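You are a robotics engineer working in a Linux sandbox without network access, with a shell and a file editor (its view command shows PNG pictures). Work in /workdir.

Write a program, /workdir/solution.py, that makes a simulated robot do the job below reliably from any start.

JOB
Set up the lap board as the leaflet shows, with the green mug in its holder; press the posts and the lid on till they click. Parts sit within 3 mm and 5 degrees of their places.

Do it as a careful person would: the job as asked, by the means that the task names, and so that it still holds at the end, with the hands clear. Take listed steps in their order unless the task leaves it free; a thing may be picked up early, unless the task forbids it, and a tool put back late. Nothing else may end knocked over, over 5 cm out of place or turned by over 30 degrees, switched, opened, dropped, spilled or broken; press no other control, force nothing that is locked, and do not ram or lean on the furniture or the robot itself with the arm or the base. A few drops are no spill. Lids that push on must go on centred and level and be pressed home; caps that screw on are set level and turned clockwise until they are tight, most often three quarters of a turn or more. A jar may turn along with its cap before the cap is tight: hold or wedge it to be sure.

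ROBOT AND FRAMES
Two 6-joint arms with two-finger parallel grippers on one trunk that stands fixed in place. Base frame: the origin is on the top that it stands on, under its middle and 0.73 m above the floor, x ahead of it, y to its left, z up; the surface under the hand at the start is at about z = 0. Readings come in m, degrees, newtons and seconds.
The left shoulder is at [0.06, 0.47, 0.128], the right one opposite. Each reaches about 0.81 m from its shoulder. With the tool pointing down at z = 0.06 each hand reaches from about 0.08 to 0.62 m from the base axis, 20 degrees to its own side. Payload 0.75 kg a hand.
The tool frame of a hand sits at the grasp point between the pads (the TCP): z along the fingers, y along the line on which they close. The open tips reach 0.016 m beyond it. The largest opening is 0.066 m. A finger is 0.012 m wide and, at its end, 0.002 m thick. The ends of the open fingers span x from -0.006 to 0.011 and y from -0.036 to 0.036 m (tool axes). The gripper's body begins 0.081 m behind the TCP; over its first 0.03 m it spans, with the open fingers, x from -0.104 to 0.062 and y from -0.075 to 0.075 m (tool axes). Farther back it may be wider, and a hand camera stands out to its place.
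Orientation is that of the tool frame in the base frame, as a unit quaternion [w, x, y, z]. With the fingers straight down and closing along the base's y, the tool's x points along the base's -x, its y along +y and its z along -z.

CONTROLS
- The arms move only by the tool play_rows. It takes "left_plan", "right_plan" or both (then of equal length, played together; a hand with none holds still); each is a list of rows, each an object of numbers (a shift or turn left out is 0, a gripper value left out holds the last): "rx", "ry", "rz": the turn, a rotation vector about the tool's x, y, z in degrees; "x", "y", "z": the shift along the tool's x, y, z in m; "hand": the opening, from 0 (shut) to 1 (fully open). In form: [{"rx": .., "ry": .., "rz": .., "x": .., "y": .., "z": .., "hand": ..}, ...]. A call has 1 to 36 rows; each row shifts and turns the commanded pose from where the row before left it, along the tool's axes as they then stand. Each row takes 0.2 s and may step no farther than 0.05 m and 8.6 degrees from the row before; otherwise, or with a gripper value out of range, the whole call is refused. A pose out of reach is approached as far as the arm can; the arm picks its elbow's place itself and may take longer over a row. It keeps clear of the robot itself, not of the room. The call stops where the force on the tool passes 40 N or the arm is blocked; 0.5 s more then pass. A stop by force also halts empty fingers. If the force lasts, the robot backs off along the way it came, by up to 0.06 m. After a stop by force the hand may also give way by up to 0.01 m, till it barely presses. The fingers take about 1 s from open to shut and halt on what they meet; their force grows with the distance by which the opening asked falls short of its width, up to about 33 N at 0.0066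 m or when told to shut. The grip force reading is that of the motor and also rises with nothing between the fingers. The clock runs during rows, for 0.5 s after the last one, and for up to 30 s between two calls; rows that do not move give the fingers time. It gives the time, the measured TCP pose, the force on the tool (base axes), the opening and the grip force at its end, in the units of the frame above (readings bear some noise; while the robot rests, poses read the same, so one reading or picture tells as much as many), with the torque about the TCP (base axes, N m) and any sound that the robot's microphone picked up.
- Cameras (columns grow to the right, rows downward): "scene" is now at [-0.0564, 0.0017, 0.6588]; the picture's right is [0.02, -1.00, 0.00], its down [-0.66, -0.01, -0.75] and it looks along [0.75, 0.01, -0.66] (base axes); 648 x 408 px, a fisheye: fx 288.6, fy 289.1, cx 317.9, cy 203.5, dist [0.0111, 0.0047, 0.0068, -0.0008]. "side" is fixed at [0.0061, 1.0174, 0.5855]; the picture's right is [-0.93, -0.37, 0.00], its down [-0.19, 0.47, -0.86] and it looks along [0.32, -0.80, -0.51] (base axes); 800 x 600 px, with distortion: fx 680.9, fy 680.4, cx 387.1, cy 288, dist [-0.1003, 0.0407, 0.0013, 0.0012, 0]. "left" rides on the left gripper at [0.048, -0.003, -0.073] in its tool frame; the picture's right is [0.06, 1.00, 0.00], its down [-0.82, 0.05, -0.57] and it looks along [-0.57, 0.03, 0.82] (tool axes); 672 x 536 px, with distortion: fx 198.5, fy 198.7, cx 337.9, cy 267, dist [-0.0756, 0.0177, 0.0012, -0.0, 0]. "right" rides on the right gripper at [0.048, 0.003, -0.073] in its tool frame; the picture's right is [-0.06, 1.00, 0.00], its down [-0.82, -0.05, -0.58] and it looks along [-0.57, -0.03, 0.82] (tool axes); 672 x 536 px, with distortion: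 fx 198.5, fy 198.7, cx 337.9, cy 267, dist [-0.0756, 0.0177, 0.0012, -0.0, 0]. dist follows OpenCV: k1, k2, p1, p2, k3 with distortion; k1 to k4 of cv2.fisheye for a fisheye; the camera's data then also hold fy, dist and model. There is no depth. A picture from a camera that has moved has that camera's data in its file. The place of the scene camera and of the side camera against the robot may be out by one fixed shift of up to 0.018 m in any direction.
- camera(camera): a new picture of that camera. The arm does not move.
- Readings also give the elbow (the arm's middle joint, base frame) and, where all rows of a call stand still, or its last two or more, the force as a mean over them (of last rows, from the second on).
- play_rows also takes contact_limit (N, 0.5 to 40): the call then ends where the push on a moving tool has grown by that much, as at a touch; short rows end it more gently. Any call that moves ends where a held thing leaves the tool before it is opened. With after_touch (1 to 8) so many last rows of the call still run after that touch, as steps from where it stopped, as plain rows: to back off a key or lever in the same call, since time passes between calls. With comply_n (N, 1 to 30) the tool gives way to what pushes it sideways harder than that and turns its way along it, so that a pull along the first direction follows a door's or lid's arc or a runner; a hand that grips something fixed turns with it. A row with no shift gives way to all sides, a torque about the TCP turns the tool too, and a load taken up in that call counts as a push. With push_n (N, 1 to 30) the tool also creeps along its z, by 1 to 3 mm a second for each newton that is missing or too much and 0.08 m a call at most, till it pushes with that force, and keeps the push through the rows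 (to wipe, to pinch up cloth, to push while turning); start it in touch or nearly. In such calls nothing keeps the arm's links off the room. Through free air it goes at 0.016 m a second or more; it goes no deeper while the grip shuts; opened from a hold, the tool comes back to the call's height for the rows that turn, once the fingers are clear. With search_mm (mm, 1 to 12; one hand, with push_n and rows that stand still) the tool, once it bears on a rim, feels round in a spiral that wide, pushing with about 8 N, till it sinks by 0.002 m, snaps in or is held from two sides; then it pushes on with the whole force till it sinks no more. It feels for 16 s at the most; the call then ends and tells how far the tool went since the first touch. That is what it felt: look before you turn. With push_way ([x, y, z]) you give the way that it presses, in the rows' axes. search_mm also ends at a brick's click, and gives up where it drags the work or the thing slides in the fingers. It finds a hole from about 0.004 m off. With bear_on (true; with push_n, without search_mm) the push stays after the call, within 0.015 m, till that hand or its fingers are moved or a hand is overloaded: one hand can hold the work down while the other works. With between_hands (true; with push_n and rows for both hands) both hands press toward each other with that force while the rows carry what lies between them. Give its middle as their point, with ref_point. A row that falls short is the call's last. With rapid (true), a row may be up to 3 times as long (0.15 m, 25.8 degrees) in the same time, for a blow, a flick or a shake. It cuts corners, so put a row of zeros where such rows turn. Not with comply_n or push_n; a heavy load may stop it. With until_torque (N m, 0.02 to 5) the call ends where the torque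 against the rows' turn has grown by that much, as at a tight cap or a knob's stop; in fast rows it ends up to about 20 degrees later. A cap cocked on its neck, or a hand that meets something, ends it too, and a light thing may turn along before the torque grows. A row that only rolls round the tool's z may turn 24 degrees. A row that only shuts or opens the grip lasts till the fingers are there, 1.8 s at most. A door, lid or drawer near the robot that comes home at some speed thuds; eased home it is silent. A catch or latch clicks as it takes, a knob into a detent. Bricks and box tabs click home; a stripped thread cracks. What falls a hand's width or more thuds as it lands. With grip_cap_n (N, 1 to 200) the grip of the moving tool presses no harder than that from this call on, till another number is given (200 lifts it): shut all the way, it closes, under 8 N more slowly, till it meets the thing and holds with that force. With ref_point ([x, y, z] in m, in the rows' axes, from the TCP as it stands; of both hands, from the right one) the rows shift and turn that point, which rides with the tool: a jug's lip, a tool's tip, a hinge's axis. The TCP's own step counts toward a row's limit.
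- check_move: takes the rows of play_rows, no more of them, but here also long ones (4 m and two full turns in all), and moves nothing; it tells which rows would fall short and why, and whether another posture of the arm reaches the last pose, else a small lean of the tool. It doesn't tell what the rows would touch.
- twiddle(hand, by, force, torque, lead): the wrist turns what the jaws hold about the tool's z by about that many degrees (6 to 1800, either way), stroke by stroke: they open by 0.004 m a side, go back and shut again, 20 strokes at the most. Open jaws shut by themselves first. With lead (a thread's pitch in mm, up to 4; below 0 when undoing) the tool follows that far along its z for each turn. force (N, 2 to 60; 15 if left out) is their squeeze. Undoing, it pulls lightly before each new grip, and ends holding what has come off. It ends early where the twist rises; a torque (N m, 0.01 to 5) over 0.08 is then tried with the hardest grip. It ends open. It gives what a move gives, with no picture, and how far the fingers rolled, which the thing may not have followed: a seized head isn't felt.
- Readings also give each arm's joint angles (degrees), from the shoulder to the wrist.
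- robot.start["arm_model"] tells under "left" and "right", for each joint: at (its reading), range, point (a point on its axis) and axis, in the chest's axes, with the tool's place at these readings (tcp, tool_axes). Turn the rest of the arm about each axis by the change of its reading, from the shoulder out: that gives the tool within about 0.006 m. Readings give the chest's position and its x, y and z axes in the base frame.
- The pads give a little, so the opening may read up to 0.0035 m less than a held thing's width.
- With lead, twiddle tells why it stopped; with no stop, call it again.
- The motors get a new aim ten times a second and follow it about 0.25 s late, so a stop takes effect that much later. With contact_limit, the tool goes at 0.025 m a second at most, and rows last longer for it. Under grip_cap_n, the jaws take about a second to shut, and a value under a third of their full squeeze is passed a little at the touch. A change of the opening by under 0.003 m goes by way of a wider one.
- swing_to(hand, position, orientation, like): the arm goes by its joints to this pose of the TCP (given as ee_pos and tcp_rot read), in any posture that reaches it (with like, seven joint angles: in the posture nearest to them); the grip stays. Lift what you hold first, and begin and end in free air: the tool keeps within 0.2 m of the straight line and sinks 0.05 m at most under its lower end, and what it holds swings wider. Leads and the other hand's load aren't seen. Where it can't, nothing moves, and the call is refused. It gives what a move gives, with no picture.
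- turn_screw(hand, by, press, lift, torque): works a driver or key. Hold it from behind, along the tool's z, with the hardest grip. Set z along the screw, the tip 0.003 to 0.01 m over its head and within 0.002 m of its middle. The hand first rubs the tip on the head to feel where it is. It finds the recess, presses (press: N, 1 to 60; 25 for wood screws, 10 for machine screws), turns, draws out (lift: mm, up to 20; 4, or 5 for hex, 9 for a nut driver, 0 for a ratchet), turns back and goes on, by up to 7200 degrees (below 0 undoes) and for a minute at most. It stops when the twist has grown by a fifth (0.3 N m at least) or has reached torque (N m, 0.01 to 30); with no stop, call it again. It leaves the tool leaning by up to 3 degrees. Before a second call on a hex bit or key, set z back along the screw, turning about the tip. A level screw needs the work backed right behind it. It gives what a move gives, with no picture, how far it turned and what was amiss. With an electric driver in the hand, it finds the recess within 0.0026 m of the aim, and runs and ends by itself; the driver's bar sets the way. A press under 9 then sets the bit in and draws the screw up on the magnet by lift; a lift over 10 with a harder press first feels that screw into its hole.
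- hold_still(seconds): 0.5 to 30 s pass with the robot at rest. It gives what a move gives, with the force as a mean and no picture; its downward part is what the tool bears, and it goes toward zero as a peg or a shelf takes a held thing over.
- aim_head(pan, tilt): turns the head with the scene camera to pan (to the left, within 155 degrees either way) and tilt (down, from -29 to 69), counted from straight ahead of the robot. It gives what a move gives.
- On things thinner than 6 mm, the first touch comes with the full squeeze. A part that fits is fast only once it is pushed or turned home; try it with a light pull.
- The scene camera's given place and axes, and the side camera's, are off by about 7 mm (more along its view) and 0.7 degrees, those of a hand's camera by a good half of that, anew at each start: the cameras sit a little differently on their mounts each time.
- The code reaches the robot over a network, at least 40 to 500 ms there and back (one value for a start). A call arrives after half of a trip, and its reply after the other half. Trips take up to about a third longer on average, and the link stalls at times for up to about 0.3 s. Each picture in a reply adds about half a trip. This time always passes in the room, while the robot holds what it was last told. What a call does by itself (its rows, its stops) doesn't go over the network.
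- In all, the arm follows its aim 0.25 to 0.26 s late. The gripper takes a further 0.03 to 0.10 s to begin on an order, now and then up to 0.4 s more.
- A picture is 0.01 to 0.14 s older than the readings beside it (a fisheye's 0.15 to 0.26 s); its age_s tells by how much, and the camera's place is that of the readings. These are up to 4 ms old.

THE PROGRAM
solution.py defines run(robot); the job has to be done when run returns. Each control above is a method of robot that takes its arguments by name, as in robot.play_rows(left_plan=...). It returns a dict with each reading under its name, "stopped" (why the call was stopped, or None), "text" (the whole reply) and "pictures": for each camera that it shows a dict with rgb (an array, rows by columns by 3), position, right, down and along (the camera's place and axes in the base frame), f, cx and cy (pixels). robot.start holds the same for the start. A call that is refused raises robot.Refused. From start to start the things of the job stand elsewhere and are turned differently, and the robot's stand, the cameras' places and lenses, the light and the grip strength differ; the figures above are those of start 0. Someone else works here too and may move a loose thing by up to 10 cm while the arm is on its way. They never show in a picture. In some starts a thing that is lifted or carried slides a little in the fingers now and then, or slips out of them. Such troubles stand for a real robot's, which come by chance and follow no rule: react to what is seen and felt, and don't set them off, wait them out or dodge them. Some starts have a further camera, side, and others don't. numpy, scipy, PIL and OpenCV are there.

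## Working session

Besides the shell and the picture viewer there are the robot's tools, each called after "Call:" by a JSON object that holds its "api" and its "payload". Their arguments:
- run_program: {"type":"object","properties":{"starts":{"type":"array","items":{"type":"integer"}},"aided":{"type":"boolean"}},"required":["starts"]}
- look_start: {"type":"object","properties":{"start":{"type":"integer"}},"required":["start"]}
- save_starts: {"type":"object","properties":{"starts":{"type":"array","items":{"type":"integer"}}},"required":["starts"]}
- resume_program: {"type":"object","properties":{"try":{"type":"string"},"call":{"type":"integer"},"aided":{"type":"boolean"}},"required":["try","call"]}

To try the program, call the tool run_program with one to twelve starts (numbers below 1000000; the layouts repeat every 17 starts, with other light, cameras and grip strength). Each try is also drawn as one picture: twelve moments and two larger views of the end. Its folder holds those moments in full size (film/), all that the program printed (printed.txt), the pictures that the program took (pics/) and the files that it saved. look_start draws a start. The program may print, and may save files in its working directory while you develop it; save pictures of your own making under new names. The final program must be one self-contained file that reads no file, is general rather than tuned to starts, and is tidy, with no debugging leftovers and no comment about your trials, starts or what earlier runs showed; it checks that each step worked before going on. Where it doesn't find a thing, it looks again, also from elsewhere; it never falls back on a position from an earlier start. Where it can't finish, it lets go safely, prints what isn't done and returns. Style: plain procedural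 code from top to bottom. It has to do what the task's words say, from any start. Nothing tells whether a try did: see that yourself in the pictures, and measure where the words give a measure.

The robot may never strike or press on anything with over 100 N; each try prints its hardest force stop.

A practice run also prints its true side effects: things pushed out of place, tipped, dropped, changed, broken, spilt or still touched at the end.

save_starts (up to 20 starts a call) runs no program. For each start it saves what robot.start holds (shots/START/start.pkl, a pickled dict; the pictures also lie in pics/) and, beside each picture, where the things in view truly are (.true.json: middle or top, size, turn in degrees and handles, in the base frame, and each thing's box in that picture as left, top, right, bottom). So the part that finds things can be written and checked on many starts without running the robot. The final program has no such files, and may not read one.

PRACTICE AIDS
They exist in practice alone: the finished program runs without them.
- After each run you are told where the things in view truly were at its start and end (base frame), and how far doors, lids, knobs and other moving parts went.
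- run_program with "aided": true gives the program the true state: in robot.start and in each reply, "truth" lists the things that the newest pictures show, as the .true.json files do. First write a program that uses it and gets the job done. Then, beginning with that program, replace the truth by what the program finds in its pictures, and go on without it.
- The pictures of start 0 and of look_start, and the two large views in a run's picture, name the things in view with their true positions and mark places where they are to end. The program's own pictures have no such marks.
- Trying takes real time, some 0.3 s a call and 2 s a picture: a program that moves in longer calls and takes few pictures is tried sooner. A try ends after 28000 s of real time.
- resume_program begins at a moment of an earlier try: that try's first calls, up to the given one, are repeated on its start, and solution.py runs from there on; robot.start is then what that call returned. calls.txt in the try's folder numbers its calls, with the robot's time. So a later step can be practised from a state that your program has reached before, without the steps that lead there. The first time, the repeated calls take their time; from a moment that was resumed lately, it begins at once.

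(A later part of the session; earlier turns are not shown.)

```bash
cd /workdir && cat src/c_arm.py src/f_motion.py; cat dev/rp.py dev/ed.py dev/build.py
```

```text
# ---------------------------------------------------------------- the arms' geometry

SIDES = dict(left=1, right=-1)
LOWEST = np.array([-170, -98, 26, -165, 12, -170])
HIGHEST = np.array([170, 66, 172, 165, 122, 170])
UPPER_ARM, FOREARM, HAND = np.hypot(60, 300), 300, 199.7
PINCH = np.array([3.4, 0, 11])

# Balls (x, y, z, radius) that cover a finger, the rest of the hand, the forearm and the upper arm.
FINGER_BALLS = np.array([(0, 1, 14, 2), (7, 1, 14, 2), (-2, 3.5, 5, 3.5), (8, 3.5, 5, 3.5), (-4, 6.5, -5, 5),
                         (8, 6.5, -5, 5), (-6, 9.5, -17, 8), (9, 9.5, -17, 8), (-7, 18, -36, 15), (7, 18, -36, 15),
                         (3, 29, -42, 18), (2, 24, -64, 23)])
HAND_BALLS = np.array([(x, y, -96, 22) for x in (-15, 15) for y in (-60, -30, 0, 30, 60)]
                      + [(53, 0, -81, 16), (-86, 0, -122, 32), (-45, 0, -132, 22), (0, 0, -135, 35),
                         (0, 0, -168, 38), (0, 0, -200, 38)])
FOREARM_BALLS = np.array([(0, 0, z, 25 if 90 < z < 170 else 45) for z in range(0, 290, 35)])
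UPPER_BALLS = np.array([(0, 0, z, 48 if z < 50 or z > 250 else 30) for z in range(300, -1, -50)])

# The arms' bases and the head's pole as rounded boxes, and the zones that the robot won't let its hands into.
FIXTURES = np.array([(60, y, 0, 0, r, 0, top) for y in (470, -470) for r, top in ((108, 12), (74, 85), (62, 170))]
                    + [(-70, y, 50, 35, 10, 0, 70) for y in (470, -470)]
                    + [(x, 0, 0, 0, r, 0, top) for x, r, top in ((0, 52, 75), (-15, 42, 180), (-65, 60, 560))], float)
KEEP_OUT = np.array([(60, y, 0, 0, 116, 0, 86) for y in (470, -470)]
                    + [(-70, y, 50, 35, 10, 0, 86) for y in (470, -470)])

# The wall behind the table, and the room that things on the tables to either side may take.
BEYOND = np.array([(1240, 0, 500, 2000, 10, 0, 2000)] + [(0, y, 2000, 500, 10, 0, 100) for y in (1220, -1220)])


def shoulder(arm):
    return np.array([60, 470 * SIDES[arm.name], 128])


def links(arm, q):
    """The poses of the upper arm, the forearm and the tool at joint angles q."""
    q = np.moveaxis(np.asarray(q, float), -1, 0)
    upper = arm.stand @ pose(*shoulder(arm), rz=q[0]) @ pose(ry=q[1])
    fore = upper @ pose(60, 0, 300, ry=q[2])
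    return upper, fore, fore @ pose(z=FOREARM, rz=q[3]) @ pose(ry=q[4]) @ pose(z=HAND, rz=q[5])


def joints(arm):
    return arm.reading + arm.offsets


def tool(arm, q=None):
    return links(arm, joints(arm) if q is None else q)[2]


def solve_joints(arm, T):
    """The joint angles for tool poses T; a pose out of reach gives a straight elbow."""
    T = inv(arm.stand) @ T
    x, y, z = np.moveaxis(T[..., :3, 3] - HAND * T[..., :3, 2] - shoulder(arm), -1, 0)
    far = np.clip(np.sqrt(x * x + y * y + z * z), 10, UPPER_ARM + FOREARM - 0.01)
    bend = np.arccos((far ** 2 - UPPER_ARM ** 2 - FOREARM ** 2) / (2 * UPPER_ARM * FOREARM))
    rise = np.arccos((far ** 2 + UPPER_ARM ** 2 - FOREARM ** 2) / (2 * far * UPPER_ARM))
    crook = np.arctan2(60, 300)
    q = np.degrees([np.arctan2(y, x), np.arctan2(np.hypot(x, y), z) - rise - crook, bend + crook])
    M = inv(pose(rz=q[0]) @ pose(ry=q[1] + q[2])) @ T
    wrist = np.degrees([np.arctan2(M[..., 1, 2], M[..., 0, 2]), np.arccos(np.clip(M[..., 2, 2], -1, 1)),
                        np.arctan2(M[..., 2, 1], -M[..., 2, 0])])
    return np.stack([*q, *wrist], -1)


def leeway(arm, q):
    """How far the joints stay inside their ranges."""
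    return np.minimum(q - arm.offsets - LOWEST, HIGHEST - q + arm.offsets).min(-1)


def jacobian(arm, q, point):
    """How a point of the tool shifts, and how the tool turns, for a degree of each joint."""
    T, moved = tool(arm, q), tool(arm, q + 0.01 * np.eye(6))
    turns = Rotation.from_matrix(moved[:, :3, :3] @ T[:3, :3].T).as_rotvec(degrees=True)
    return np.c_[apply(moved, point)[:, 0] - apply(T, point), turns].T / 0.01


def arm_balls(arm, q, opening):
    """The middles and radii of the balls that cover an arm, the fingers' first."""
    finger = FINGER_BALLS + [0, opening / 2, 0, 0]
    groups = np.vstack([finger, finger * [1, -1, 1, 1], HAND_BALLS]), FOREARM_BALLS, UPPER_BALLS
    middles = [apply(T, balls[:, :3]) for T, balls in zip(links(arm, q)[::-1], groups)]
    return np.concatenate(middles, -2), np.vstack(groups)[:, 3]


# ---------------------------------------------------------------- moving

# For each joint: N mm per degree, and the degrees by which friction holds it back.
STIFFNESS = np.radians([77, 225, 215, 47, 80, 47]) * 1000
STICTION = np.array([0.24, 0.58, 0.44, 0.08, 0.13, 0.27])


def read(w, reply):
    """Takes in a reply: the joint angles, refined by the finer reading of the TCP, the openings and clicks."""
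    for arm in w.arms:
        side = SIDES[arm.name]
        q = np.delete(reply[arm.name + '_joint angles'], 2) * [-side, 1, 1, -side, 1, -side]
        slopes = jacobian(arm, q, [0, 0, 0])[:3]
        miss = apply(arm.stand, np.multiply(reply[arm.name + '_ee_pos'], 1000))[0] - tool(arm, q)[:3, 3]
        arm.reading = q + slopes.T @ np.linalg.solve(slopes @ slopes.T + 3 * np.eye(3), miss)
        arm.opening = reply[arm.name + '_opening'] * 1000
        arm.force = np.array(reply[arm.name + '_ft_force'])
    w.clicked |= 'snap' in reply['text'] or 'click' in reply['text']


def sag(arm, q):
    """How far the arm's weight draws the joints from their command."""
    upper, fore, hand = np.sin(np.radians(np.cumsum(q[[1, 2, 4]]) + [11, 0, 0]))
    return arm.bias + [0, 0.85 * upper + 0.55 * fore + 0.07 * hand, 0.55 * fore + 0.07 * hand, 0, 0.2 * hand, 0]


def guess_command(arm):
    """At the start and after a stop, the command from which rows count is only roughly known."""
    arm.command, arm.anchored = arm.reading - sag(arm, arm.reading), False


def anchor(w, arm):
    """Sets the command to a known pose where the arm is."""
    guess_command(arm)
    T = inv(arm.stand) @ tool(arm, arm.command)
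    with suppress(w.robot.Refused):
        read(w, w.robot.swing_to(hand=arm.name, position=(T[:3, 3] / 1000).tolist(),
                                 orientation=np.roll(Rotation.from_matrix(T[:3, :3]).as_quat(), 1).tolist()))
        arm.anchored = True


def send(w, arm, rows, **options):
    reply = w.robot.play_rows(**{arm.name + '_plan': rows}, **options)
    read(w, reply)
    if reply['stopped'] or 'out of reach' in reply['text']:
        guess_command(arm)
        raise Trouble(reply['stopped'] or 'the %s arm fell short' % arm.name)


def play(w, arm, commands):
    """Takes the command through a list of joint angles."""
    commands = np.vstack([between(arm, a, b, 45) for a, b in zip([arm.command] + commands, commands)])
    for some in np.array_split(commands, (len(commands) + 35) // 36):
        poses = tool(arm, np.vstack([arm.command, some]))
        steps = unpose(inv(poses[:-1]) @ poses[1:]) / [1000, 1000, 1000, 1, 1, 1]
        send(w, arm, [dict(zip(('x', 'y', 'z', 'rx', 'ry', 'rz'), step)) for step in steps.tolist()])
        arm.command = some[-1]


def follow(w, arm, way, free=True):
    """Moves through a list of joint angles, leading by sag and friction. In free air it learns from the miss."""
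    leads = STICTION * np.clip(np.diff([joints(arm), *way], axis=0) / 0.04, -1, 1)
    play(w, arm, [q - arm.offsets - sag(arm, q) + lead for q, lead in zip(way, leads)])
    arm.bias = np.clip(arm.bias + free * 0.35 * np.clip(joints(arm) - way[-1], -1, 1), -2, 2)


def glide(w, arm, T, step=12, free=True):
    """Moves the tool in a straight line to the pose T, slowing down towards it."""
    now = tool(arm)
    change = unpose(inv(now) @ T)
    count = int(max(norm(change[:3]) / step, norm(change[3:]) / 3)) + 2
    shares = 1 - np.linspace(1, 0, count + 1)[1:] ** 1.5
    follow(w, arm, solve_joints(arm, now @ pose(*np.outer(change, shares))), free)


def travel(w, arm, goal):
    """Moves to the joint angles goal by a clear way."""
    if not arm.anchored and clearance(w, arm, joints(arm), arm.opening, arm.held) > 30:
        anchor(w, arm)
    corners = [joints(arm)] + plan_path(w, arm, goal)
    way = np.vstack([between(arm, a, b, 30 if arm.held else 40) for a, b in zip(corners, corners[1:])])
    follow(w, arm, way)


def settle(w, arm, T, point, tolerance):
    """Nudges the tool until a point of it is where the pose T has it. The wrist alone makes fine corrections."""
    scale = np.array([tolerance, tolerance, 1.6, 1.2, 1.2, 1.5])
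    for allowed in [1] * 5 + [1.2, 1.4, 1.6, 1.8, 2, 2.5, 3]:
        q, now = joints(arm), tool(arm)
        miss = np.r_[(apply(T, point) - apply(now, point))[0], unpose(T @ inv(now))[3:]] / scale
        if max(norm(miss[:2]), abs(miss[2:]).max()) < allowed:
            return
        if arm.force[2] > 13 or norm(arm.force) > 25:
            break
        slopes = jacobian(arm, q, point) / scale[:, None]
        step = np.r_[0, 0, 0, np.linalg.lstsq(slopes[:, 3:], miss, rcond=None)[0]]
        if abs(miss - slopes @ step).max() > 0.8 * allowed:
            step = np.linalg.solve(slopes.T @ slopes + 0.05 * np.eye(6), slopes.T @ miss)
        follow(w, arm, q + np.outer([0.5, 0.9], step))
    raise Trouble('the %s hand does not get to its place' % arm.name)


def press(w, arm, T, point, forces):
    """Bears down on a point of the tool, which is held up at the pose T, with one force (N) after the other."""
    q = solve_joints(arm, T)
    give = np.degrees(jacobian(arm, q, point)[2]) / STIFFNESS
    play(w, arm, [q - arm.offsets - sag(arm, q) - force * give for force in forces])


def set_fingers(w, arm, opening):
    send(w, arm, [{'hand': min(opening / 66, 1)}])


def rise(w, arm, height):
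    follow(w, arm, [raised(arm, joints(arm), z) for z in np.linspace(0, height, int(height / 15) + 2)[1:]])


def park(w, arm):
    if abs(joints(arm) - PARKED).max() > 12:
        travel(w, arm, PARKED)


"""Helpers to rebuild the views of a run: exec this file."""
import sys,pickle,glob; sys.path.insert(0,'/workdir/dev')
for f in sorted(glob.glob('/workdir/src/*.py')): exec(compile(open(f).read(),f,'exec'))
exec(open('/workdir/dev/dbg.py').read())
np.set_printoptions(suppress=True, linewidth=220, precision=2)
_R={}
def load(run):
    if run not in _R: _R.clear(); _R[run]=pickle.load(open(f'/workdir/runs/{run}/calls.pkl','rb'))+pickle.load(open(f'/workdir/runs/{run}/data.pkl','rb'))
    return _R[run]
def rebuild(run,n):
    start,calls,moves,views=load(run); v=next(v for v in views if v['n']==n)
    w=Record(things=[Record(name=k,kind=KINDS[k],T=T,on=None,goal=NOWHERE,missed=NOWHERE) for k,T in v['things']],arms=[Record(**{'stand':pose(),'failures':[],**a}) for a in v['arms']])
    arm=next((a for a in w.arms if a.name==v['arm']),None)
    for a in w.arms:
        if a.held: a.held=min([t for t in w.things if t.name==a.held],key=lambda t:norm(t.T[:3,3]-tool(a)[:3,3]))
    p=dict(calls[n-1][2]['pictures'][v['arm'] or 'scene']); p['rgb']=cv2.imdecode(p['rgb'],1)
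    balls=[np.concatenate(e) for e in zip(*[arm_balls(o,joints(o),o.opening) for o in w.arms if o is not arm])]
    view=make_view(p,start['pictures'][v['arm'] or 'scene'],v['T'],balls,arm)
    return w,arm,view,v
import glob
def sub(old,new,count=1):
    hits=[p for p in sorted(glob.glob('/workdir/src/*.py')) if old in open(p).read()]
    assert len(hits)==1,(hits,old)
    s=open(hits[0]).read(); assert s.count(old)==count,(s.count(old),old)
    open(hits[0],'w').write(s.replace(old,new))
def func(name,new):
    import re
    for p in sorted(glob.glob('/workdir/src/*.py')):
        s=open(p).read(); m=re.search(r'^def %s\(.*?(?=^\S|\Z)'%name+'',s,re.S|re.M) if 0 else re.search(r'^def %s\(.*\n(?:(?:[ \t].*)?\n)*'%name,s,re.M)
        if m:
            open(p,'w').write(s[:m.start()]+(new.strip('\n')+('\n\n\n' if name!='run' else '\n') if new else '')+s[m.end():]); return
    raise KeyError(name)
import sys,glob
s=''.join(open(f).read() for f in sorted(glob.glob('/workdir/src/*.py')))
if 'final' in sys.argv: s=''.join(l for l in s.splitlines(True) if not l.rstrip().endswith('#dbg'))
else: s+=open('/workdir/dev/trace.py').read()
for a in sys.argv:
    if a.startswith('drop='): s=s.replace('_DROP = {}','_DROP = dict(%s)'%a[5:].replace(':','='))
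compile(s,'solution.py','exec')
open('/workdir/solution.py' if 'tmp' not in sys.argv else '/workdir/tmp/sol.py','w').write(s); print(len(s.splitlines()),'lines')
```

```bash
cd /workdir && export OMP_NUM_THREADS=1 OPENBLAS_NUM_THREADS=1 && python dev/build.py final && cp solution.py tmp/final_022.py && rm -rf tmp/src_022 && cp -r src tmp/src_022 && awk 'length>120' solution.py | wc -l && grep -n "dbg\|_say\|truth\|open(" solution.py | head; python -m pyflakes solution.py 2>&1 | head
```

```text
1464 lines
0
python3.13: No module named pyflakes
```

Call:
{"api": "run_program", "payload": {"starts": [200,201,202,203,204,205,206,207,208,209,210,211], "aided": false}}

```text
start 200: the program ran to its end; ended at 708 s after 426 calls; force stops 0; side effects: none; picture: runs/022_start200/film.png
truly, at the start (base frame, m): lap board middle [0.349, -0.039, 0.014], turned -86.0 degrees; holder ring middle [0.332, 0.47, 0.008], turned 141.0 degrees; grip pad middle [0.08, -0.15, 0.006], turned -5.0 degrees; trial mug middle [0.356, -0.326, 0.063], turned 175.0 degrees; long straw middle [0.401, -0.45, 0.1], turned -80.0 degrees; scoop bowl middle [0.368, 0.262, 0.023], turned 56.0 degrees; pill cup middle [0.092, 0.152, 0.019], turned 146.0 degrees; thick-handled spoon middle [0.183, -0.33, 0.013], turned -161.0 degrees; holder post middle [0.263, 0.328, 0.04], turned 3.0 degrees; holder post middle [0.499, 0.21, 0.04], turned -176.0 degrees; holder post middle [0.116, -0.001, 0.04], turned 176.0 degrees; mug lid middle [0.287, -0.518, 0.016], turned 62.0 degrees; straw block middle [0.401, -0.45, 0.023], turned -80.0 degrees; leaflet middle [0.601, -0.031, 0.133], turned -89.0 degrees
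truly, at the end (base frame, m): lap board middle [0.349, -0.039, 0.014], turned -86.0 degrees; holder ring middle [0.363, -0.145, 0.084], turned 154.0 degrees; grip pad middle [0.368, -0.136, 0.024], turned -51.0 degrees; trial mug middle [0.369, -0.135, 0.092], turned -150.0 degrees; long straw middle [0.369, -0.135, 0.128], turned -35.0 degrees; scoop bowl middle [0.377, 0.064, 0.041], turned -2.0 degrees; pill cup middle [0.418, -0.032, 0.037], turned 160.0 degrees; thick-handled spoon middle [0.272, 0.016, 0.031], turned -86.0 degrees; holder post middle [0.425, -0.131, 0.058], turned -94.0 degrees; holder post middle [0.336, -0.088, 0.058], turned -172.0 degrees; holder post middle [0.343, -0.187, 0.058], turned -150.0 degrees; mug lid middle [0.369, -0.135, 0.163], turned 116.0 degrees; straw block middle [0.4, -0.45, 0.023], turned -80.0 degrees
The lap board is set up.

start 201: the program ran to its end; ended at 585 s after 436 calls; force stops 0; side effects: none; picture: runs/022_start201/film.png
truly, at the start (base frame, m): lap board middle [0.34, -0.025, 0.014], turned -87.0 degrees; holder ring middle [0.25, 0.442, 0.008], turned 68.0 degrees; grip pad middle [0.272, -0.465, 0.006], turned 163.0 degrees; trial mug middle [0.051, -0.173, 0.063], turned -60.0 degrees; long straw middle [0.376, -0.458, 0.1], turned -114.0 degrees; scoop bowl middle [0.317, 0.261, 0.023], turned -93.0 degrees; pill cup middle [0.389, 0.429, 0.019], turned -39.0 degrees; thick-handled spoon middle [0.306, -0.253, 0.013], turned 0.0 degrees; holder post middle [0.427, 0.351, 0.04], turned -55.0 degrees; holder post middle [0.195, 0.233, 0.04], turned -53.0 degrees; holder post middle [0.499, 0.2, 0.04], turned -28.0 degrees; mug lid middle [0.218, -0.356, 0.016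], turned -108.0 degrees; leaflet middle [0.61, -0.075, 0.133], turned -89.0 degrees
truly, at the end (base frame, m): lap board middle [0.339, -0.025, 0.014], turned -87.0 degrees; holder ring middle [0.352, -0.133, 0.084], turned 153.0 degrees; grip pad middle [0.357, -0.121, 0.024], turned -115.0 degrees; trial mug middle [0.356, -0.124, 0.092], turned -118.0 degrees; long straw middle [0.355, -0.124, 0.128], turned -67.0 degrees; scoop bowl middle [0.368, 0.077, 0.041], turned -62.0 degrees; pill cup middle [0.409, -0.019, 0.037], turned -95.0 degrees; thick-handled spoon middle [0.264, 0.03, 0.031], turned -87.0 degrees; holder post middle [0.326, -0.074, 0.058], turned -101.0 degrees; holder post middle [0.414, -0.119, 0.058], turned -151.0 degrees; holder post middle [0.331, -0.173, 0.058], turned -65.0 degrees; mug lid middle [0.356, -0.124, 0.163], turned -94.0 degrees; straw block middle [0.375, -0.459, 0.023], turned -114.0 degrees
The lap board is set up.

start 202: the program ran to its end; ended at 655 s after 467 calls; force stops 0; side effects: none; picture: runs/022_start202/film.png
truly, at the start (base frame, m): lap board middle [0.352, -0.015, 0.014], turned -91.0 degrees; holder ring middle [0.235, 0.431, 0.008], turned -103.0 degrees; grip pad middle [0.236, -0.511, 0.006], turned 162.0 degrees; trial mug middle [0.426, -0.319, 0.063], turned 22.0 degrees; long straw middle [0.362, -0.437, 0.1], turned -69.0 degrees; scoop bowl middle [0.292, 0.263, 0.023], turned -89.0 degrees; pill cup middle [0.503, 0.241, 0.019], turned -19.0 degrees; thick-handled spoon middle [0.104, -0.261, 0.013], turned 144.0 degrees; holder post middle [0.382, 0.348, 0.04], turned 21.0 degrees; holder post middle [0.622, 0.23, 0.04], turned -166.0 degrees; holder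 post middle [0.194, 0.036, 0.04], turned -148.0 degrees; mug lid middle [0.253, -0.301, 0.016], turned -92.0 degrees; leaflet middle [0.602, -0.031, 0.133], turned -93.0 degrees; straw block middle [0.362, -0.437, 0.023], turned -69.0 degrees
truly, at the end (base frame, m): lap board middle [0.351, -0.015, 0.014], turned -91.0 degrees; holder ring middle [0.357, -0.104, 0.084], turned 29.0 degrees; grip pad middle [0.362, -0.113, 0.024], turned -168.0 degrees; trial mug middle [0.362, -0.113, 0.092], turned 62.0 degrees; long straw middle [0.362, -0.114, 0.128], turned -23.0 degrees; scoop bowl middle [0.386, 0.085, 0.041], turned -37.0 degrees; pill cup middle [0.421, -0.012, 0.037], turned -29.0 degrees; thick-handled spoon middle [0.281, 0.047, 0.031], turned -91.0 degrees; holder post middle [0.419, -0.113, 0.058], turned 90.0 degrees; holder post middle [0.334, -0.063, 0.058], turned -126.0 degrees; holder post middle [0.334, -0.162, 0.058], turned -119.0 degrees; mug lid middle [0.362, -0.113, 0.163], turned -83.0 degrees; straw block middle [0.361, -0.437, 0.023], turned -69.0 degrees
The lap board is set up.

start 203: the program ran to its end; ended at 621 s after 447 calls; force stops 0; side effects: none; picture: runs/022_start203/film.png
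truly, at the start (base frame, m): lap board middle [0.301, -0.028, 0.014], turned -91.0 degrees; holder ring middle [0.275, 0.452, 0.008], turned 106.0 degrees; grip pad middle [0.244, -0.437, 0.006], turned 63.0 degrees; trial mug middle [0.448, -0.36, 0.063], turned -13.0 degrees; long straw middle [0.336, -0.453, 0.1], turned -103.0 degrees; scoop bowl middle [0.323, 0.263, 0.023], turned -87.0 degrees; pill cup middle [0.433, 0.305, 0.019], turned -173.0 degrees; thick-handled spoon middle [0.314, -0.249, 0.013], turned 1.0 degrees; holder post middle [0.141, 0.087, 0.04], turned -117.0 degrees; holder post middle [0.224, 0.331, 0.04], turned 174.0 degrees; holder post middle [0.209, 0.28, 0.04], turned -18.0 degrees; mug lid middle [0.186, -0.33, 0.016], turned -88.0 degrees; leaflet middle [0.577, -0.017, 0.133], turned -96.0 degrees; straw block middle [0.336, -0.453, 0.023], turned -103.0 degrees
truly, at the end (base frame, m): lap board middle [0.3, -0.026, 0.014], turned -91.0 degrees; holder ring middle [0.306, -0.115, 0.084], turned 29.0 degrees; grip pad middle [0.311, -0.123, 0.024], turned -38.0 degrees; trial mug middle [0.312, -0.124, 0.092], turned 16.0 degrees; long straw middle [0.311, -0.124, 0.128], turned -61.0 degrees; scoop bowl middle [0.336, 0.074, 0.041], turned -160.0 degrees; pill cup middle [0.37, -0.024, 0.037], turned 106.0 degrees; thick-handled spoon middle [0.228, 0.036, 0.031], turned -91.0 degrees; holder post middle [0.282, -0.173, 0.058], turned -138.0 degrees; holder post middle [0.283, -0.074, 0.058], turned 152.0 degrees; holder post middle [0.368, -0.125, 0.058], turned -129.0 degrees; mug lid middle [0.312, -0.124, 0.163], turned -79.0 degrees; straw block middle [0.336, -0.453, 0.023], turned -103.0 degrees
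The lap board is set up.

start 204: the program ran to its end; ended at 790 s after 474 calls; force stops 0; side effects: none; picture: runs/022_start204/film.png
truly, at the start (base frame, m): lap board middle [0.297, 0.054, 0.014], turned -179.0 degrees; holder ring middle [0.47, 0.519, 0.008], turned 31.0 degrees; grip pad middle [0.502, -0.334, 0.006], turned -47.0 degrees; trial mug middle [0.403, -0.169, 0.063], turned 132.0 degrees; long straw middle [0.344, -0.337, 0.1], turned -92.0 degrees; scoop bowl middle [0.277, 0.293, 0.023], turned -2.0 degrees; pill cup middle [0.498, 0.39, 0.019], turned -41.0 degrees; thick-handled spoon middle [0.227, -0.207, 0.013], turned 178.0 degrees; holder post middle [0.193, 0.39, 0.04], turned 113.0 degrees; holder post middle [0.202, 0.21, 0.04], turned 85.0 degrees; holder post middle [0.389, 0.313, 0.04], turned 128.0 degrees; mug lid middle [0.158, -0.304, 0.016], turned -70.0 degrees; leaflet middle [0.604, 0.074, 0.133], turned -90.0 degrees; straw block middle [0.344, -0.337, 0.023], turned -92.0 degrees
truly, at the end (base frame, m): lap board middle [0.297, 0.054, 0.014], turned -179.0 degrees; holder ring middle [0.208, 0.046, 0.084], turned -59.0 degrees; grip pad middle [0.198, 0.04, 0.024], turned 4.0 degrees; trial mug middle [0.198, 0.039, 0.092], turned -168.0 degrees; long straw middle [0.198, 0.04, 0.128], turned -45.0 degrees; scoop bowl middle [0.396, 0.021, 0.041], turned 51.0 degrees; pill cup middle [0.3, -0.017, 0.037], turned -91.0 degrees; thick-handled spoon middle [0.357, 0.127, 0.031], turned -179.0 degrees; holder post middle [0.149, 0.068, 0.058], turned 94.0 degrees; holder post middle [0.248, 0.07, 0.058], turned 65.0 degrees; holder post middle [0.2, -0.017, 0.058], turned 39.0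 degrees; mug lid middle [0.198, 0.039, 0.163], turned -139.0 degrees; straw block middle [0.343, -0.336, 0.023], turned -92.0 degrees; cutlery grip middle [0.35, -0.726, 0.054], turned -99.0 degrees
The lap board is set up.

start 205: the program ran to its end; ended at 1031 s after 619 calls; force stops 0; side effects: none; picture: runs/022_start205/film.png
truly, at the start (base frame, m): lap board middle [0.289, -0.006, 0.014], turned -85.0 degrees; holder ring middle [0.341, 0.441, 0.008], turned 51.0 degrees; grip pad middle [0.293, -0.282, 0.006], turned -92.0 degrees; trial mug middle [0.416, -0.438, 0.063], turned -29.0 degrees; long straw middle [0.288, -0.462, 0.1], turned -105.0 degrees; scoop bowl middle [0.34, 0.262, 0.023], turned -93.0 degrees; pill cup middle [0.508, 0.265, 0.019], turned 146.0 degrees; thick-handled spoon middle [0.525, -0.285, 0.013], turned -170.0 degrees; holder post middle [0.185, 0.32, 0.04], turned 89.0 degrees; holder post middle [0.088, 0.242, 0.04], turned -92.0 degrees; holder post middle [0.128, 0.363, 0.04], turned -15.0 degrees; mug lid middle [0.055, -0.277, 0.016], turned 1.0 degrees; leaflet middle [0.559, -0.021, 0.133], turned -88.0 degrees; straw block middle [0.288, -0.465, 0.023], turned -112.0 degrees
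truly, at the end (base frame, m): lap board middle [0.289, -0.006, 0.014], turned -85.0 degrees; holder ring middle [0.304, -0.094, 0.084], turned 35.0 degrees; grip pad middle [0.31, -0.102, 0.024], turned -77.0 degrees; trial mug middle [0.31, -0.103, 0.092], turned 35.0 degrees; long straw middle [0.309, -0.103, 0.128], turned -47.0 degrees; scoop bowl middle [0.314, 0.097, 0.041], turned -81.0 degrees; pill cup middle [0.358, 0.003, 0.037], turned -159.0 degrees; thick-handled spoon middle [0.212, 0.048, 0.031], turned -85.0 degrees; holder post middle [0.286, -0.155, 0.058], turned 174.0 degrees; holder post middle [0.277, -0.056, 0.058], turned 86.0 degrees; holder post middle [0.367, -0.097, 0.058], turned -30.0 degrees; mug lid middle [0.31, -0.103, 0.163], turned -34.0 degrees; straw block middle [0.287, -0.461, 0.023], turned -112.0 degrees
Trouble: stopped in row 12 (left hand): the held thing left the tool; the commanded pose is now the measured one
Trouble: the post does not go into its place
Trouble: the spoon does not sit well
The lap board is set up.

start 206: the program ran to its end; ended at 695 s after 484 calls; force stops 0; side effects: none; picture: runs/022_start206/film.png
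truly, at the start (base frame, m): lap board middle [0.242, 0.023, 0.014], turned -179.0 degrees; holder ring middle [0.45, 0.428, 0.008], turned 148.0 degrees; grip pad middle [0.431, -0.478, 0.006], turned -167.0 degrees; trial mug middle [0.185, -0.314, 0.063], turned 86.0 degrees; long straw middle [0.419, -0.339, 0.1], turned -118.0 degrees; scoop bowl middle [0.326, 0.26, 0.023], turned -92.0 degrees; pill cup middle [0.134, 0.354, 0.019], turned -80.0 degrees; thick-handled spoon middle [0.228, -0.183, 0.013], turned 0.0 degrees; holder post middle [0.414, 0.199, 0.04], turned 76.0 degrees; holder post middle [0.152, 0.164, 0.04], turned -8.0 degrees; holder post middle [0.56, 0.304, 0.04], turned -129.0 degrees; mug lid middle [0.304, -0.287, 0.016], turned -106.0 degrees; leaflet middle [0.547, 0.057, 0.133], turned -90.0 degrees; straw block middle [0.419, -0.339, 0.023], turned -118.0 degrees
truly, at the end (base frame, m): lap board middle [0.242, 0.023, 0.014], turned -179.0 degrees; holder ring middle [0.134, 0.014, 0.084], turned 61.0 degrees; grip pad middle [0.144, 0.009, 0.024], turned -107.0 degrees; trial mug middle [0.143, 0.01, 0.092], turned 67.0 degrees; long straw middle [0.143, 0.009, 0.128], turned -57.0 degrees; scoop bowl middle [0.343, -0.01, 0.041], turned -48.0 degrees; pill cup middle [0.244, -0.048, 0.037], turned -8.0 degrees; thick-handled spoon middle [0.302, 0.096, 0.031], turned -179.0 degrees; holder post middle [0.193, 0.038, 0.058], turned -12.0 degrees; holder post middle [0.146, -0.049, 0.058], turned -7.0 degrees; holder post middle [0.095, 0.036, 0.058], turned 128.0 degrees; mug lid middle [0.143, 0.01, 0.163], turned -64.0 degrees; straw block middle [0.418, -0.341, 0.023], turned -118.0 degrees
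The lap board is set up.

start 207: the program ran to its end; ended at 803 s after 501 calls; force stops 0; side effects: none; picture: runs/022_start207/film.png
truly, at the start (base frame, m): lap board middle [0.324, 0.078, 0.014], turned -89.0 degrees; holder ring middle [0.082, 0.263, 0.008], turned 109.0 degrees; grip pad middle [0.146, -0.08, 0.006], turned 172.0 degrees; trial mug middle [0.393, -0.366, 0.063], turned -106.0 degrees; long straw middle [0.231, -0.228, 0.1], turned -53.0 degrees; scoop bowl middle [0.364, 0.369, 0.023], turned -4.0 degrees; pill cup middle [0.313, 0.539, 0.019], turned -144.0 degrees; thick-handled spoon middle [0.354, -0.146, 0.013], turned 3.0 degrees; holder post middle [0.227, 0.343, 0.04], turned 122.0 degrees; holder post middle [0.573, 0.358, 0.04], turned 43.0 degrees; holder post middle [0.231, 0.393, 0.04], turned -81.0 degrees; mug lid middle [0.101, -0.321, 0.016], turned 50.0 degrees; leaflet middle [0.569, -0.033, 0.133], turned -92.0 degrees; straw block middle [0.231, -0.228, 0.023], turned -53.0 degrees
truly, at the end (base frame, m): lap board middle [0.324, 0.078, 0.014], turned -89.0 degrees; holder ring middle [0.332, -0.029, 0.084], turned 151.0 degrees; grip pad middle [0.336, -0.02, 0.024], turned 152.0 degrees; trial mug middle [0.338, -0.02, 0.092], turned -26.0 degrees; long straw middle [0.336, -0.021, 0.128], turned -49.0 degrees; scoop bowl middle [0.357, 0.178, 0.041], turned -4.0 degrees; pill cup middle [0.393, 0.081, 0.037], turned -133.0 degrees; thick-handled spoon middle [0.251, 0.136, 0.031], turned -89.0 degrees; holder post middle [0.394, -0.019, 0.058], turned -177.0 degrees; holder post middle [0.31, -0.07, 0.058], turned -26.0 degrees; holder post middle [0.308, 0.029, 0.058],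 turned -120.0 degrees; mug lid middle [0.338, -0.02, 0.163], turned 72.0 degrees; cutlery grip middle [0.35, -0.726, 0.054], turned -99.0 degrees; straw block middle [0.23, -0.228, 0.023], turned -53.0 degrees
Trouble: the mug is not where it was
The lap board is set up.

start 208: the program ran to its end; ended at 704 s after 459 calls; force stops 0; side effects: none; picture: runs/022_start208/film.png
truly, at the start (base frame, m): lap board middle [0.196, -0.028, 0.014], turned 86.0 degrees; holder ring middle [0.445, 0.415, 0.008], turned 88.0 degrees; grip pad middle [0.431, -0.454, 0.006], turned 106.0 degrees; trial mug middle [0.503, -0.326, 0.063], turned 141.0 degrees; long straw middle [0.329, -0.374, 0.1], turned -67.0 degrees; scoop bowl middle [0.338, 0.247, 0.023], turned -69.0 degrees; pill cup middle [0.169, 0.239, 0.019], turned -113.0 degrees; thick-handled spoon middle [0.322, -0.268, 0.013], turned 0.0 degrees; holder post middle [0.279, 0.405, 0.04], turned 74.0 degrees; holder post middle [0.474, 0.272, 0.04], turned -143.0 degrees; holder post middle [0.158, 0.383, 0.04], turned 45.0 degrees; mug lid middle [0.142, -0.301, 0.016], turned -75.0 degrees; straw block middle [0.329, -0.374, 0.023], turned -67.0 degrees; leaflet middle [0.541, -0.025, 0.133], turned -89.0 degrees; cutlery grip middle [0.35, -0.826, 0.054], turned -99.0 degrees
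truly, at the end (base frame, m): lap board middle [0.196, -0.028, 0.014], turned 86.0 degrees; holder ring middle [0.195, 0.08, 0.084], turned -33.0 degrees; grip pad middle [0.19, 0.07, 0.024], turned -138.0 degrees; trial mug middle [0.189, 0.072, 0.092], turned 150.0 degrees; long straw middle [0.189, 0.073, 0.128], turned -13.0 degrees; scoop bowl middle [0.154, -0.125, 0.041], turned -163.0 degrees; pill cup middle [0.126, -0.026, 0.037], turned -167.0 degrees; thick-handled spoon middle [0.264, -0.092, 0.031], turned 86.0 degrees; holder post middle [0.215, 0.02, 0.058], turned 31.0 degrees; holder post middle [0.133, 0.075, 0.058], turned -56.0 degrees; holder post middle [0.221, 0.118, 0.058], turned -48.0 degrees; mug lid middle [0.189, 0.072, 0.163], turned -18.0 degrees; straw block middle [0.329, -0.376, 0.023], turned -67.0 degrees
The lap board is set up.

start 209: the program ran to its end; ended at 691 s after 471 calls; force stops 0; side effects: none; picture: runs/022_start209/film.png
truly, at the start (base frame, m): lap board middle [0.258, 0.083, 0.014], turned 90.0 degrees; holder ring middle [0.333, 0.545, 0.008], turned 7.0 degrees; grip pad middle [0.263, -0.423, 0.006], turned -155.0 degrees; trial mug middle [0.129, -0.265, 0.063], turned -132.0 degrees; long straw middle [0.365, -0.292, 0.1], turned -100.0 degrees; scoop bowl middle [0.394, 0.357, 0.023], turned -88.0 degrees; pill cup middle [0.202, 0.406, 0.019], turned -76.0 degrees; thick-handled spoon middle [0.261, -0.135, 0.013], turned 1.0 degrees; holder post middle [0.447, 0.199, 0.04], turned 47.0 degrees; holder post middle [0.429, 0.133, 0.04], turned -67.0 degrees; holder post middle [0.462, 0.489, 0.04], turned 56.0 degrees; mug lid middle [0.261, -0.241, 0.016], turned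 -102.0 degrees; straw block middle [0.365, -0.292, 0.023], turned -100.0 degrees; leaflet middle [0.587, 0.128, 0.133], turned -91.0 degrees
truly, at the end (base frame, m): lap board middle [0.258, 0.083, 0.014], turned 90.0 degrees; holder ring middle [0.252, 0.192, 0.084], turned -30.0 degrees; trial mug middle [0.246, 0.183, 0.092], turned -125.0 degrees; long straw middle [0.247, 0.182, 0.128], turned 14.0 degrees; scoop bowl middle [0.223, -0.017, 0.041], turned 168.0 degrees; pill cup middle [0.188, 0.081, 0.037], turned -126.0 degrees; thick-handled spoon middle [0.33, 0.023, 0.031], turned 90.0 degrees; holder post middle [0.189, 0.182, 0.058], turned 77.0 degrees; holder post middle [0.275, 0.231, 0.058], turned -96.0 degrees; holder post middle [0.274, 0.132, 0.058], turned -4.0 degrees; mug lid middle [0.246, 0.183, 0.163], turned 7.0 degrees; straw block middle [0.365, -0.293, 0.023], turned -100.0 degrees; cutlery grip middle [0.35, -0.726, 0.054], turned -99.0 degrees
The lap board is set up.

start 210: the program ran to its end; ended at 611 s after 435 calls; force stops 0; side effects: none; picture: runs/022_start210/film.png
truly, at the start (base frame, m): lap board middle [0.341, 0.006, 0.014], turned -96.0 degrees; holder ring middle [0.115, 0.319, 0.008], turned 115.0 degrees; grip pad middle [0.337, -0.487, 0.006], turned -7.0 degrees; trial mug middle [0.404, -0.381, 0.063], turned 61.0 degrees; long straw middle [0.249, -0.436, 0.1], turned -93.0 degrees; scoop bowl middle [0.365, 0.301, 0.023], turned -120.0 degrees; pill cup middle [0.555, 0.267, 0.019], turned -39.0 degrees; thick-handled spoon middle [0.307, -0.229, 0.013], turned -3.0 degrees; holder post middle [0.361, 0.456, 0.04], turned 127.0 degrees; holder post middle [0.077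, 0.045, 0.04], turned 21.0 degrees; holder post middle [0.51, 0.331, 0.04], turned 73.0 degrees; mug lid middle [0.276, -0.345, 0.016], turned -6.0 degrees; straw block middle [0.249, -0.436, 0.023], turned -93.0 degrees; leaflet middle [0.596, -0.037, 0.133], turned -88.0 degrees
truly, at the end (base frame, m): lap board middle [0.341, 0.007, 0.014], turned -96.0 degrees; holder ring middle [0.353, -0.094, 0.084], turned -96.0 degrees; grip pad middle [0.341, -0.093, 0.024], turned 131.0 degrees; trial mug middle [0.343, -0.094, 0.092], turned 76.0 degrees; long straw middle [0.342, -0.093, 0.128], turned -49.0 degrees; scoop bowl middle [0.386, 0.102, 0.041], turned -180.0 degrees; pill cup middle [0.411, 0.0, 0.037], turned -86.0 degrees; thick-handled spoon middle [0.276, 0.074, 0.031], turned -96.0 degrees; holder post middle [0.319, -0.04, 0.058], turned 60.0 degrees; holder post middle [0.399, -0.099, 0.058], turned -35.0 degrees; holder post middle [0.308, -0.138, 0.058], turned 27.0 degrees; mug lid middle [0.343, -0.094, 0.163], turned 11.0 degrees; straw block middle [0.249, -0.436, 0.023], turned -93.0 degrees
The lap board is set up.

start 211: the program ran to its end; ended at 852 s after 632 calls; force stops 0; side effects: none; picture: runs/022_start211/film.png
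truly, at the start (base frame, m): lap board middle [0.337, -0.03, 0.014], turned -89.0 degrees; holder ring middle [0.408, 0.459, 0.008], turned -126.0 degrees; grip pad middle [0.36, -0.354, 0.006], turned -10.0 degrees; trial mug middle [0.209, -0.451, 0.063], turned -46.0 degrees; long straw middle [0.215, -0.327, 0.1], turned -101.0 degrees; scoop bowl middle [0.369, 0.268, 0.023], turned 86.0 degrees; pill cup middle [0.469, 0.264, 0.019], turned 81.0 degrees; thick-handled spoon middle [0.311, -0.252, 0.013], turned -4.0 degrees; holder post middle [0.175, 0.343, 0.04], turned 100.0 degrees; holder post middle [0.194, 0.228, 0.04], turned 64.0 degrees; holder post middle [0.139, 0.018, 0.04], turned 1.0 degrees; mug lid middle [0.555, -0.402, 0.016], turned 54.0 degrees; straw block middle [0.215, -0.327, 0.023], turned -101.0 degrees; leaflet middle [0.576, -0.007, 0.133], turned -89.0 degrees; cutlery grip middle [0.35, -0.826, 0.054], turned -99.0 degrees
truly, at the end (base frame, m): lap board middle [0.338, -0.025, 0.014], turned -90.0 degrees; holder ring middle [0.343, -0.114, 0.084], turned 30.0 degrees; grip pad middle [0.349, -0.122, 0.024], turned 19.0 degrees; trial mug middle [0.349, -0.124, 0.092], turned -59.0 degrees; long straw middle [0.348, -0.125, 0.128], turned -99.0 degrees; scoop bowl middle [0.37, 0.075, 0.041], turned 106.0 degrees; pill cup middle [0.407, -0.023, 0.037], turned 22.0 degrees; thick-handled spoon middle [0.265, 0.034, 0.031], turned -90.0 degrees; holder post middle [0.321, -0.074, 0.058], turned 98.0 degrees; holder post middle [0.407, -0.123, 0.058], turned -29.0 degrees; holder post middle [0.321, -0.172, 0.058], turned 18.0 degrees; mug lid middle [0.349, -0.124, 0.163], turned 93.0 degrees; straw block middle [0.215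, -0.328, 0.023], turned -101.0 degrees
Trouble: stopped in row 8 (left hand): the held thing left the tool; the commanded pose is now the measured one
Trouble: the spoon does not sit well
The lap board is set up.
```

```bash
cd /workdir && cat dev/score.py; ls runs/022_start200; head -c 600 runs/022_start200/printed.txt
```

```text
"""score.py RUN.. (aided) or, on stdin, lines: start board(x y yaw) pad mug straw bowl cup spoon(x y yaw) 3 posts lid, in mm"""
import sys,pickle,numpy as np
from scipy.optimize import least_squares
H=np.array([98,12.]); L=[H+57*np.array([np.cos(a),np.sin(a)]) for a in np.radians([90,210,330])]
AT=dict(pad=H,mug=H,straw=H,bowl=(-100,35),cup=(-2,70),spoon=(-60,-72),lid=H)
Z=dict(pad=24,mug=92,straw=128,bowl=41,cup=37,spoon=31,lid=163,ring=84,post=58,board=14)
K={'lap board':'board','holder ring':'ring','grip pad':'pad','trial mug':'mug','long straw':'straw','scoop bowl':'bowl','pill cup':'cup','thick-handled spoon':'spoon','holder post':'post','mug lid':'lid'}
def loc(b,p): c,s=np.cos(np.radians(b[2])),np.sin(np.radians(b[2])); d=np.subtract(p[:2],b[:2]); return np.array([c*d[0]+s*d[1],c*d[1]-s*d[0]])
def score(tag,b0,P,posts,extra=''):
    b=least_squares(lambda b:np.concatenate([b-b0]+[min((loc(b,p)-l for l in L),key=np.linalg.norm) for p in posts]),b0).x
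    e={k:loc(b,P[k])-AT[k] for k in AT if k in P}; pe=max(min(np.linalg.norm(loc(b,p)-l) for l in L) for p in posts)
    print(tag,' '.join('%s %.1f'%(k,np.hypot(*v)) for k,v in e.items()),'posts(%d) %.1f'%(len(posts),pe),'spoon',e['spoon'].round(1),'yaw %.0f'%((P['spoon'][2]-b[2]+180)%360-180),extra)
for run in sys.argv[1:]:
    moves,views=pickle.load(open(f'/workdir/runs/{run}/data.pkl','rb')); P={};posts=[];ex=''
    for v in views[::-1]:
        for t in v['truth']:
            k=K.get(t['name']); p=[*np.multiply(t['centre'][:2],1000),t['yaw']]
            if not k or k in P or k=='post' and (abs(t['centre'][2]-.058)>.004 or any(np.hypot(p[0]-q[0],p[1]-q[1])<20 for q in posts) or v is not views[-1]): continue
            if k=='post': posts.append(p)
            else: P[k]=p
            if t['tilt']>1 or abs(t['centre'][2]*1000-Z[k])>1.1: ex+=' %s tilt %d z %+d'%(k,t['tilt'],t['centre'][2]*1000-Z[k])
    score(run,np.array(P['board']),P,posts,ex)
if len(sys.argv)==1:
    for l in sys.stdin:
        v=list(map(float,l.split())); P=dict(pad=v[4:6],mug=v[6:8],straw=v[8:10],bowl=v[10:12],cup=v[12:14],spoon=v[14:17],lid=v[23:25])
        score(int(v[0]),np.array(v[1:4]),P,[v[17:19],v[19:21],v[21:23]])
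calls.txt
film
film.png
pics
printed.txt
solution.py
The lap board is set up.
```

```bash
cd /workdir && python dev/score.py <<'E'
200 349 -39 -86 368 -136 369 -135 369 -135 377 64 418 -32 272 16 -86 425 -131 336 -88 343 -187 369 -135
201 339 -25 -87 357 -121 356 -124 355 -124 368 77 409 -19 264 30 -87 326 -74 414 -119 331 -173 356 -124
202 351 -15 -91 362 -113 362 -113 362 -114 386 85 421 -12 281 47 -91 419 -113 334 -63 334 -162 362 -113
203 300 -26 -91 311 -123 312 -124 311 -124 336 74 370 -24 228 36 -91 282 -173 283 -74 368 -125 312 -124
204 297 54 -179 198 40 198 39 198 40 396 21 300 -17 357 127 -179 149 68 248 70 200 -17 198 39
205 289 -6 -85 310 -102 310 -103 309 -103 314 97 358 3 212 48 -85 286 -155 277 -56 367 -97 310 -103
206 242 23 -179 144 9 143 10 143 9 343 -10 244 -48 302 96 -179 193 38 146 -49 95 36 143 10
207 324 78 -89 336 -20 338 -20 336 -21 357 178 393 81 251 136 -89 394 -19 310 -70 308 29 338 -20
208 196 -28 86 190 70 189 72 189 73 154 -125 126 -26 264 -92 86 215 20 133 75 221 118 189 72
209 258 83 90 246 183 246 183 247 182 223 -17 188 81 330 23 90 189 182 275 231 274 132 246 183
210 341 7 -96 341 -93 343 -94 342 -93 386 102 411 0 276 74 -96 319 -40 399 -99 308 -138 343 -94
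211 338 -25 -90 349 -122 349 -124 348 -125 370 75 407 -23 265 34 -90 321 -74 407 -123 321 -172 349 -124
E
```

```text
200 pad 0.5 mug 1.1 straw 1.1 bowl 0.5 cup 0.8 spoon 0.8 lid 1.1 posts(3) 0.4 spoon [-0.  -0.8] yaw -0 
201 pad 1.1 mug 2.1 straw 2.7 bowl 0.9 cup 0.2 spoon 1.1 lid 2.1 posts(3) 0.5 spoon [ 1.1 -0.3] yaw -0 
202 pad 0.4 mug 0.4 straw 1.3 bowl 0.6 cup 1.1 spoon 2.0 lid 0.4 posts(3) 0.5 spoon [-1.2  1.6] yaw -1 
203 pad 1.0 mug 1.1 straw 0.1 bowl 0.6 cup 0.8 spoon 1.4 lid 1.1 posts(3) 0.3 spoon [-0.9 -1. ] yaw -0 
204 pad 1.1 mug 1.7 straw 1.1 bowl 1.4 cup 1.1 spoon 1.5 lid 1.7 posts(3) 0.3 spoon [-1.5  0.1] yaw -0 
205 pad 0.6 mug 0.4 straw 1.1 bowl 0.7 cup 0.8 spoon 1.1 lid 0.4 posts(3) 0.6 spoon [-1.   0.4] yaw -0 
206 pad 0.8 mug 2.2 straw 1.7 bowl 0.1 cup 2.0 spoon 1.4 lid 2.2 posts(3) 0.5 spoon [-1.4  0.1] yaw -0 
207 pad 1.4 mug 0.6 straw 1.8 bowl 0.4 cup 0.7 spoon 0.7 lid 0.6 posts(3) 0.4 spoon [0.6 0.2] yaw 0 
208 pad 0.9 mug 1.4 straw 2.3 bowl 0.4 cup 0.9 spoon 0.4 lid 1.4 posts(3) 0.5 spoon [ 0.2 -0.4] yaw -0 
209 pad 1.5 mug 1.5 straw 1.0 bowl 0.9 cup 0.8 spoon 0.6 lid 1.5 posts(3) 0.4 spoon [-0.2 -0.6] yaw 0 
210 pad 1.3 mug 2.1 straw 0.8 bowl 0.9 cup 0.8 spoon 0.2 lid 2.1 posts(3) 0.6 spoon [ 0.2 -0.1] yaw 0 
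211 pad 1.2 mug 1.2 straw 2.6 bowl 3.0 cup 0.8 spoon 1.4 lid 1.2 posts(3) 0.5 spoon [ 1.1 -0.9] yaw 0 
```

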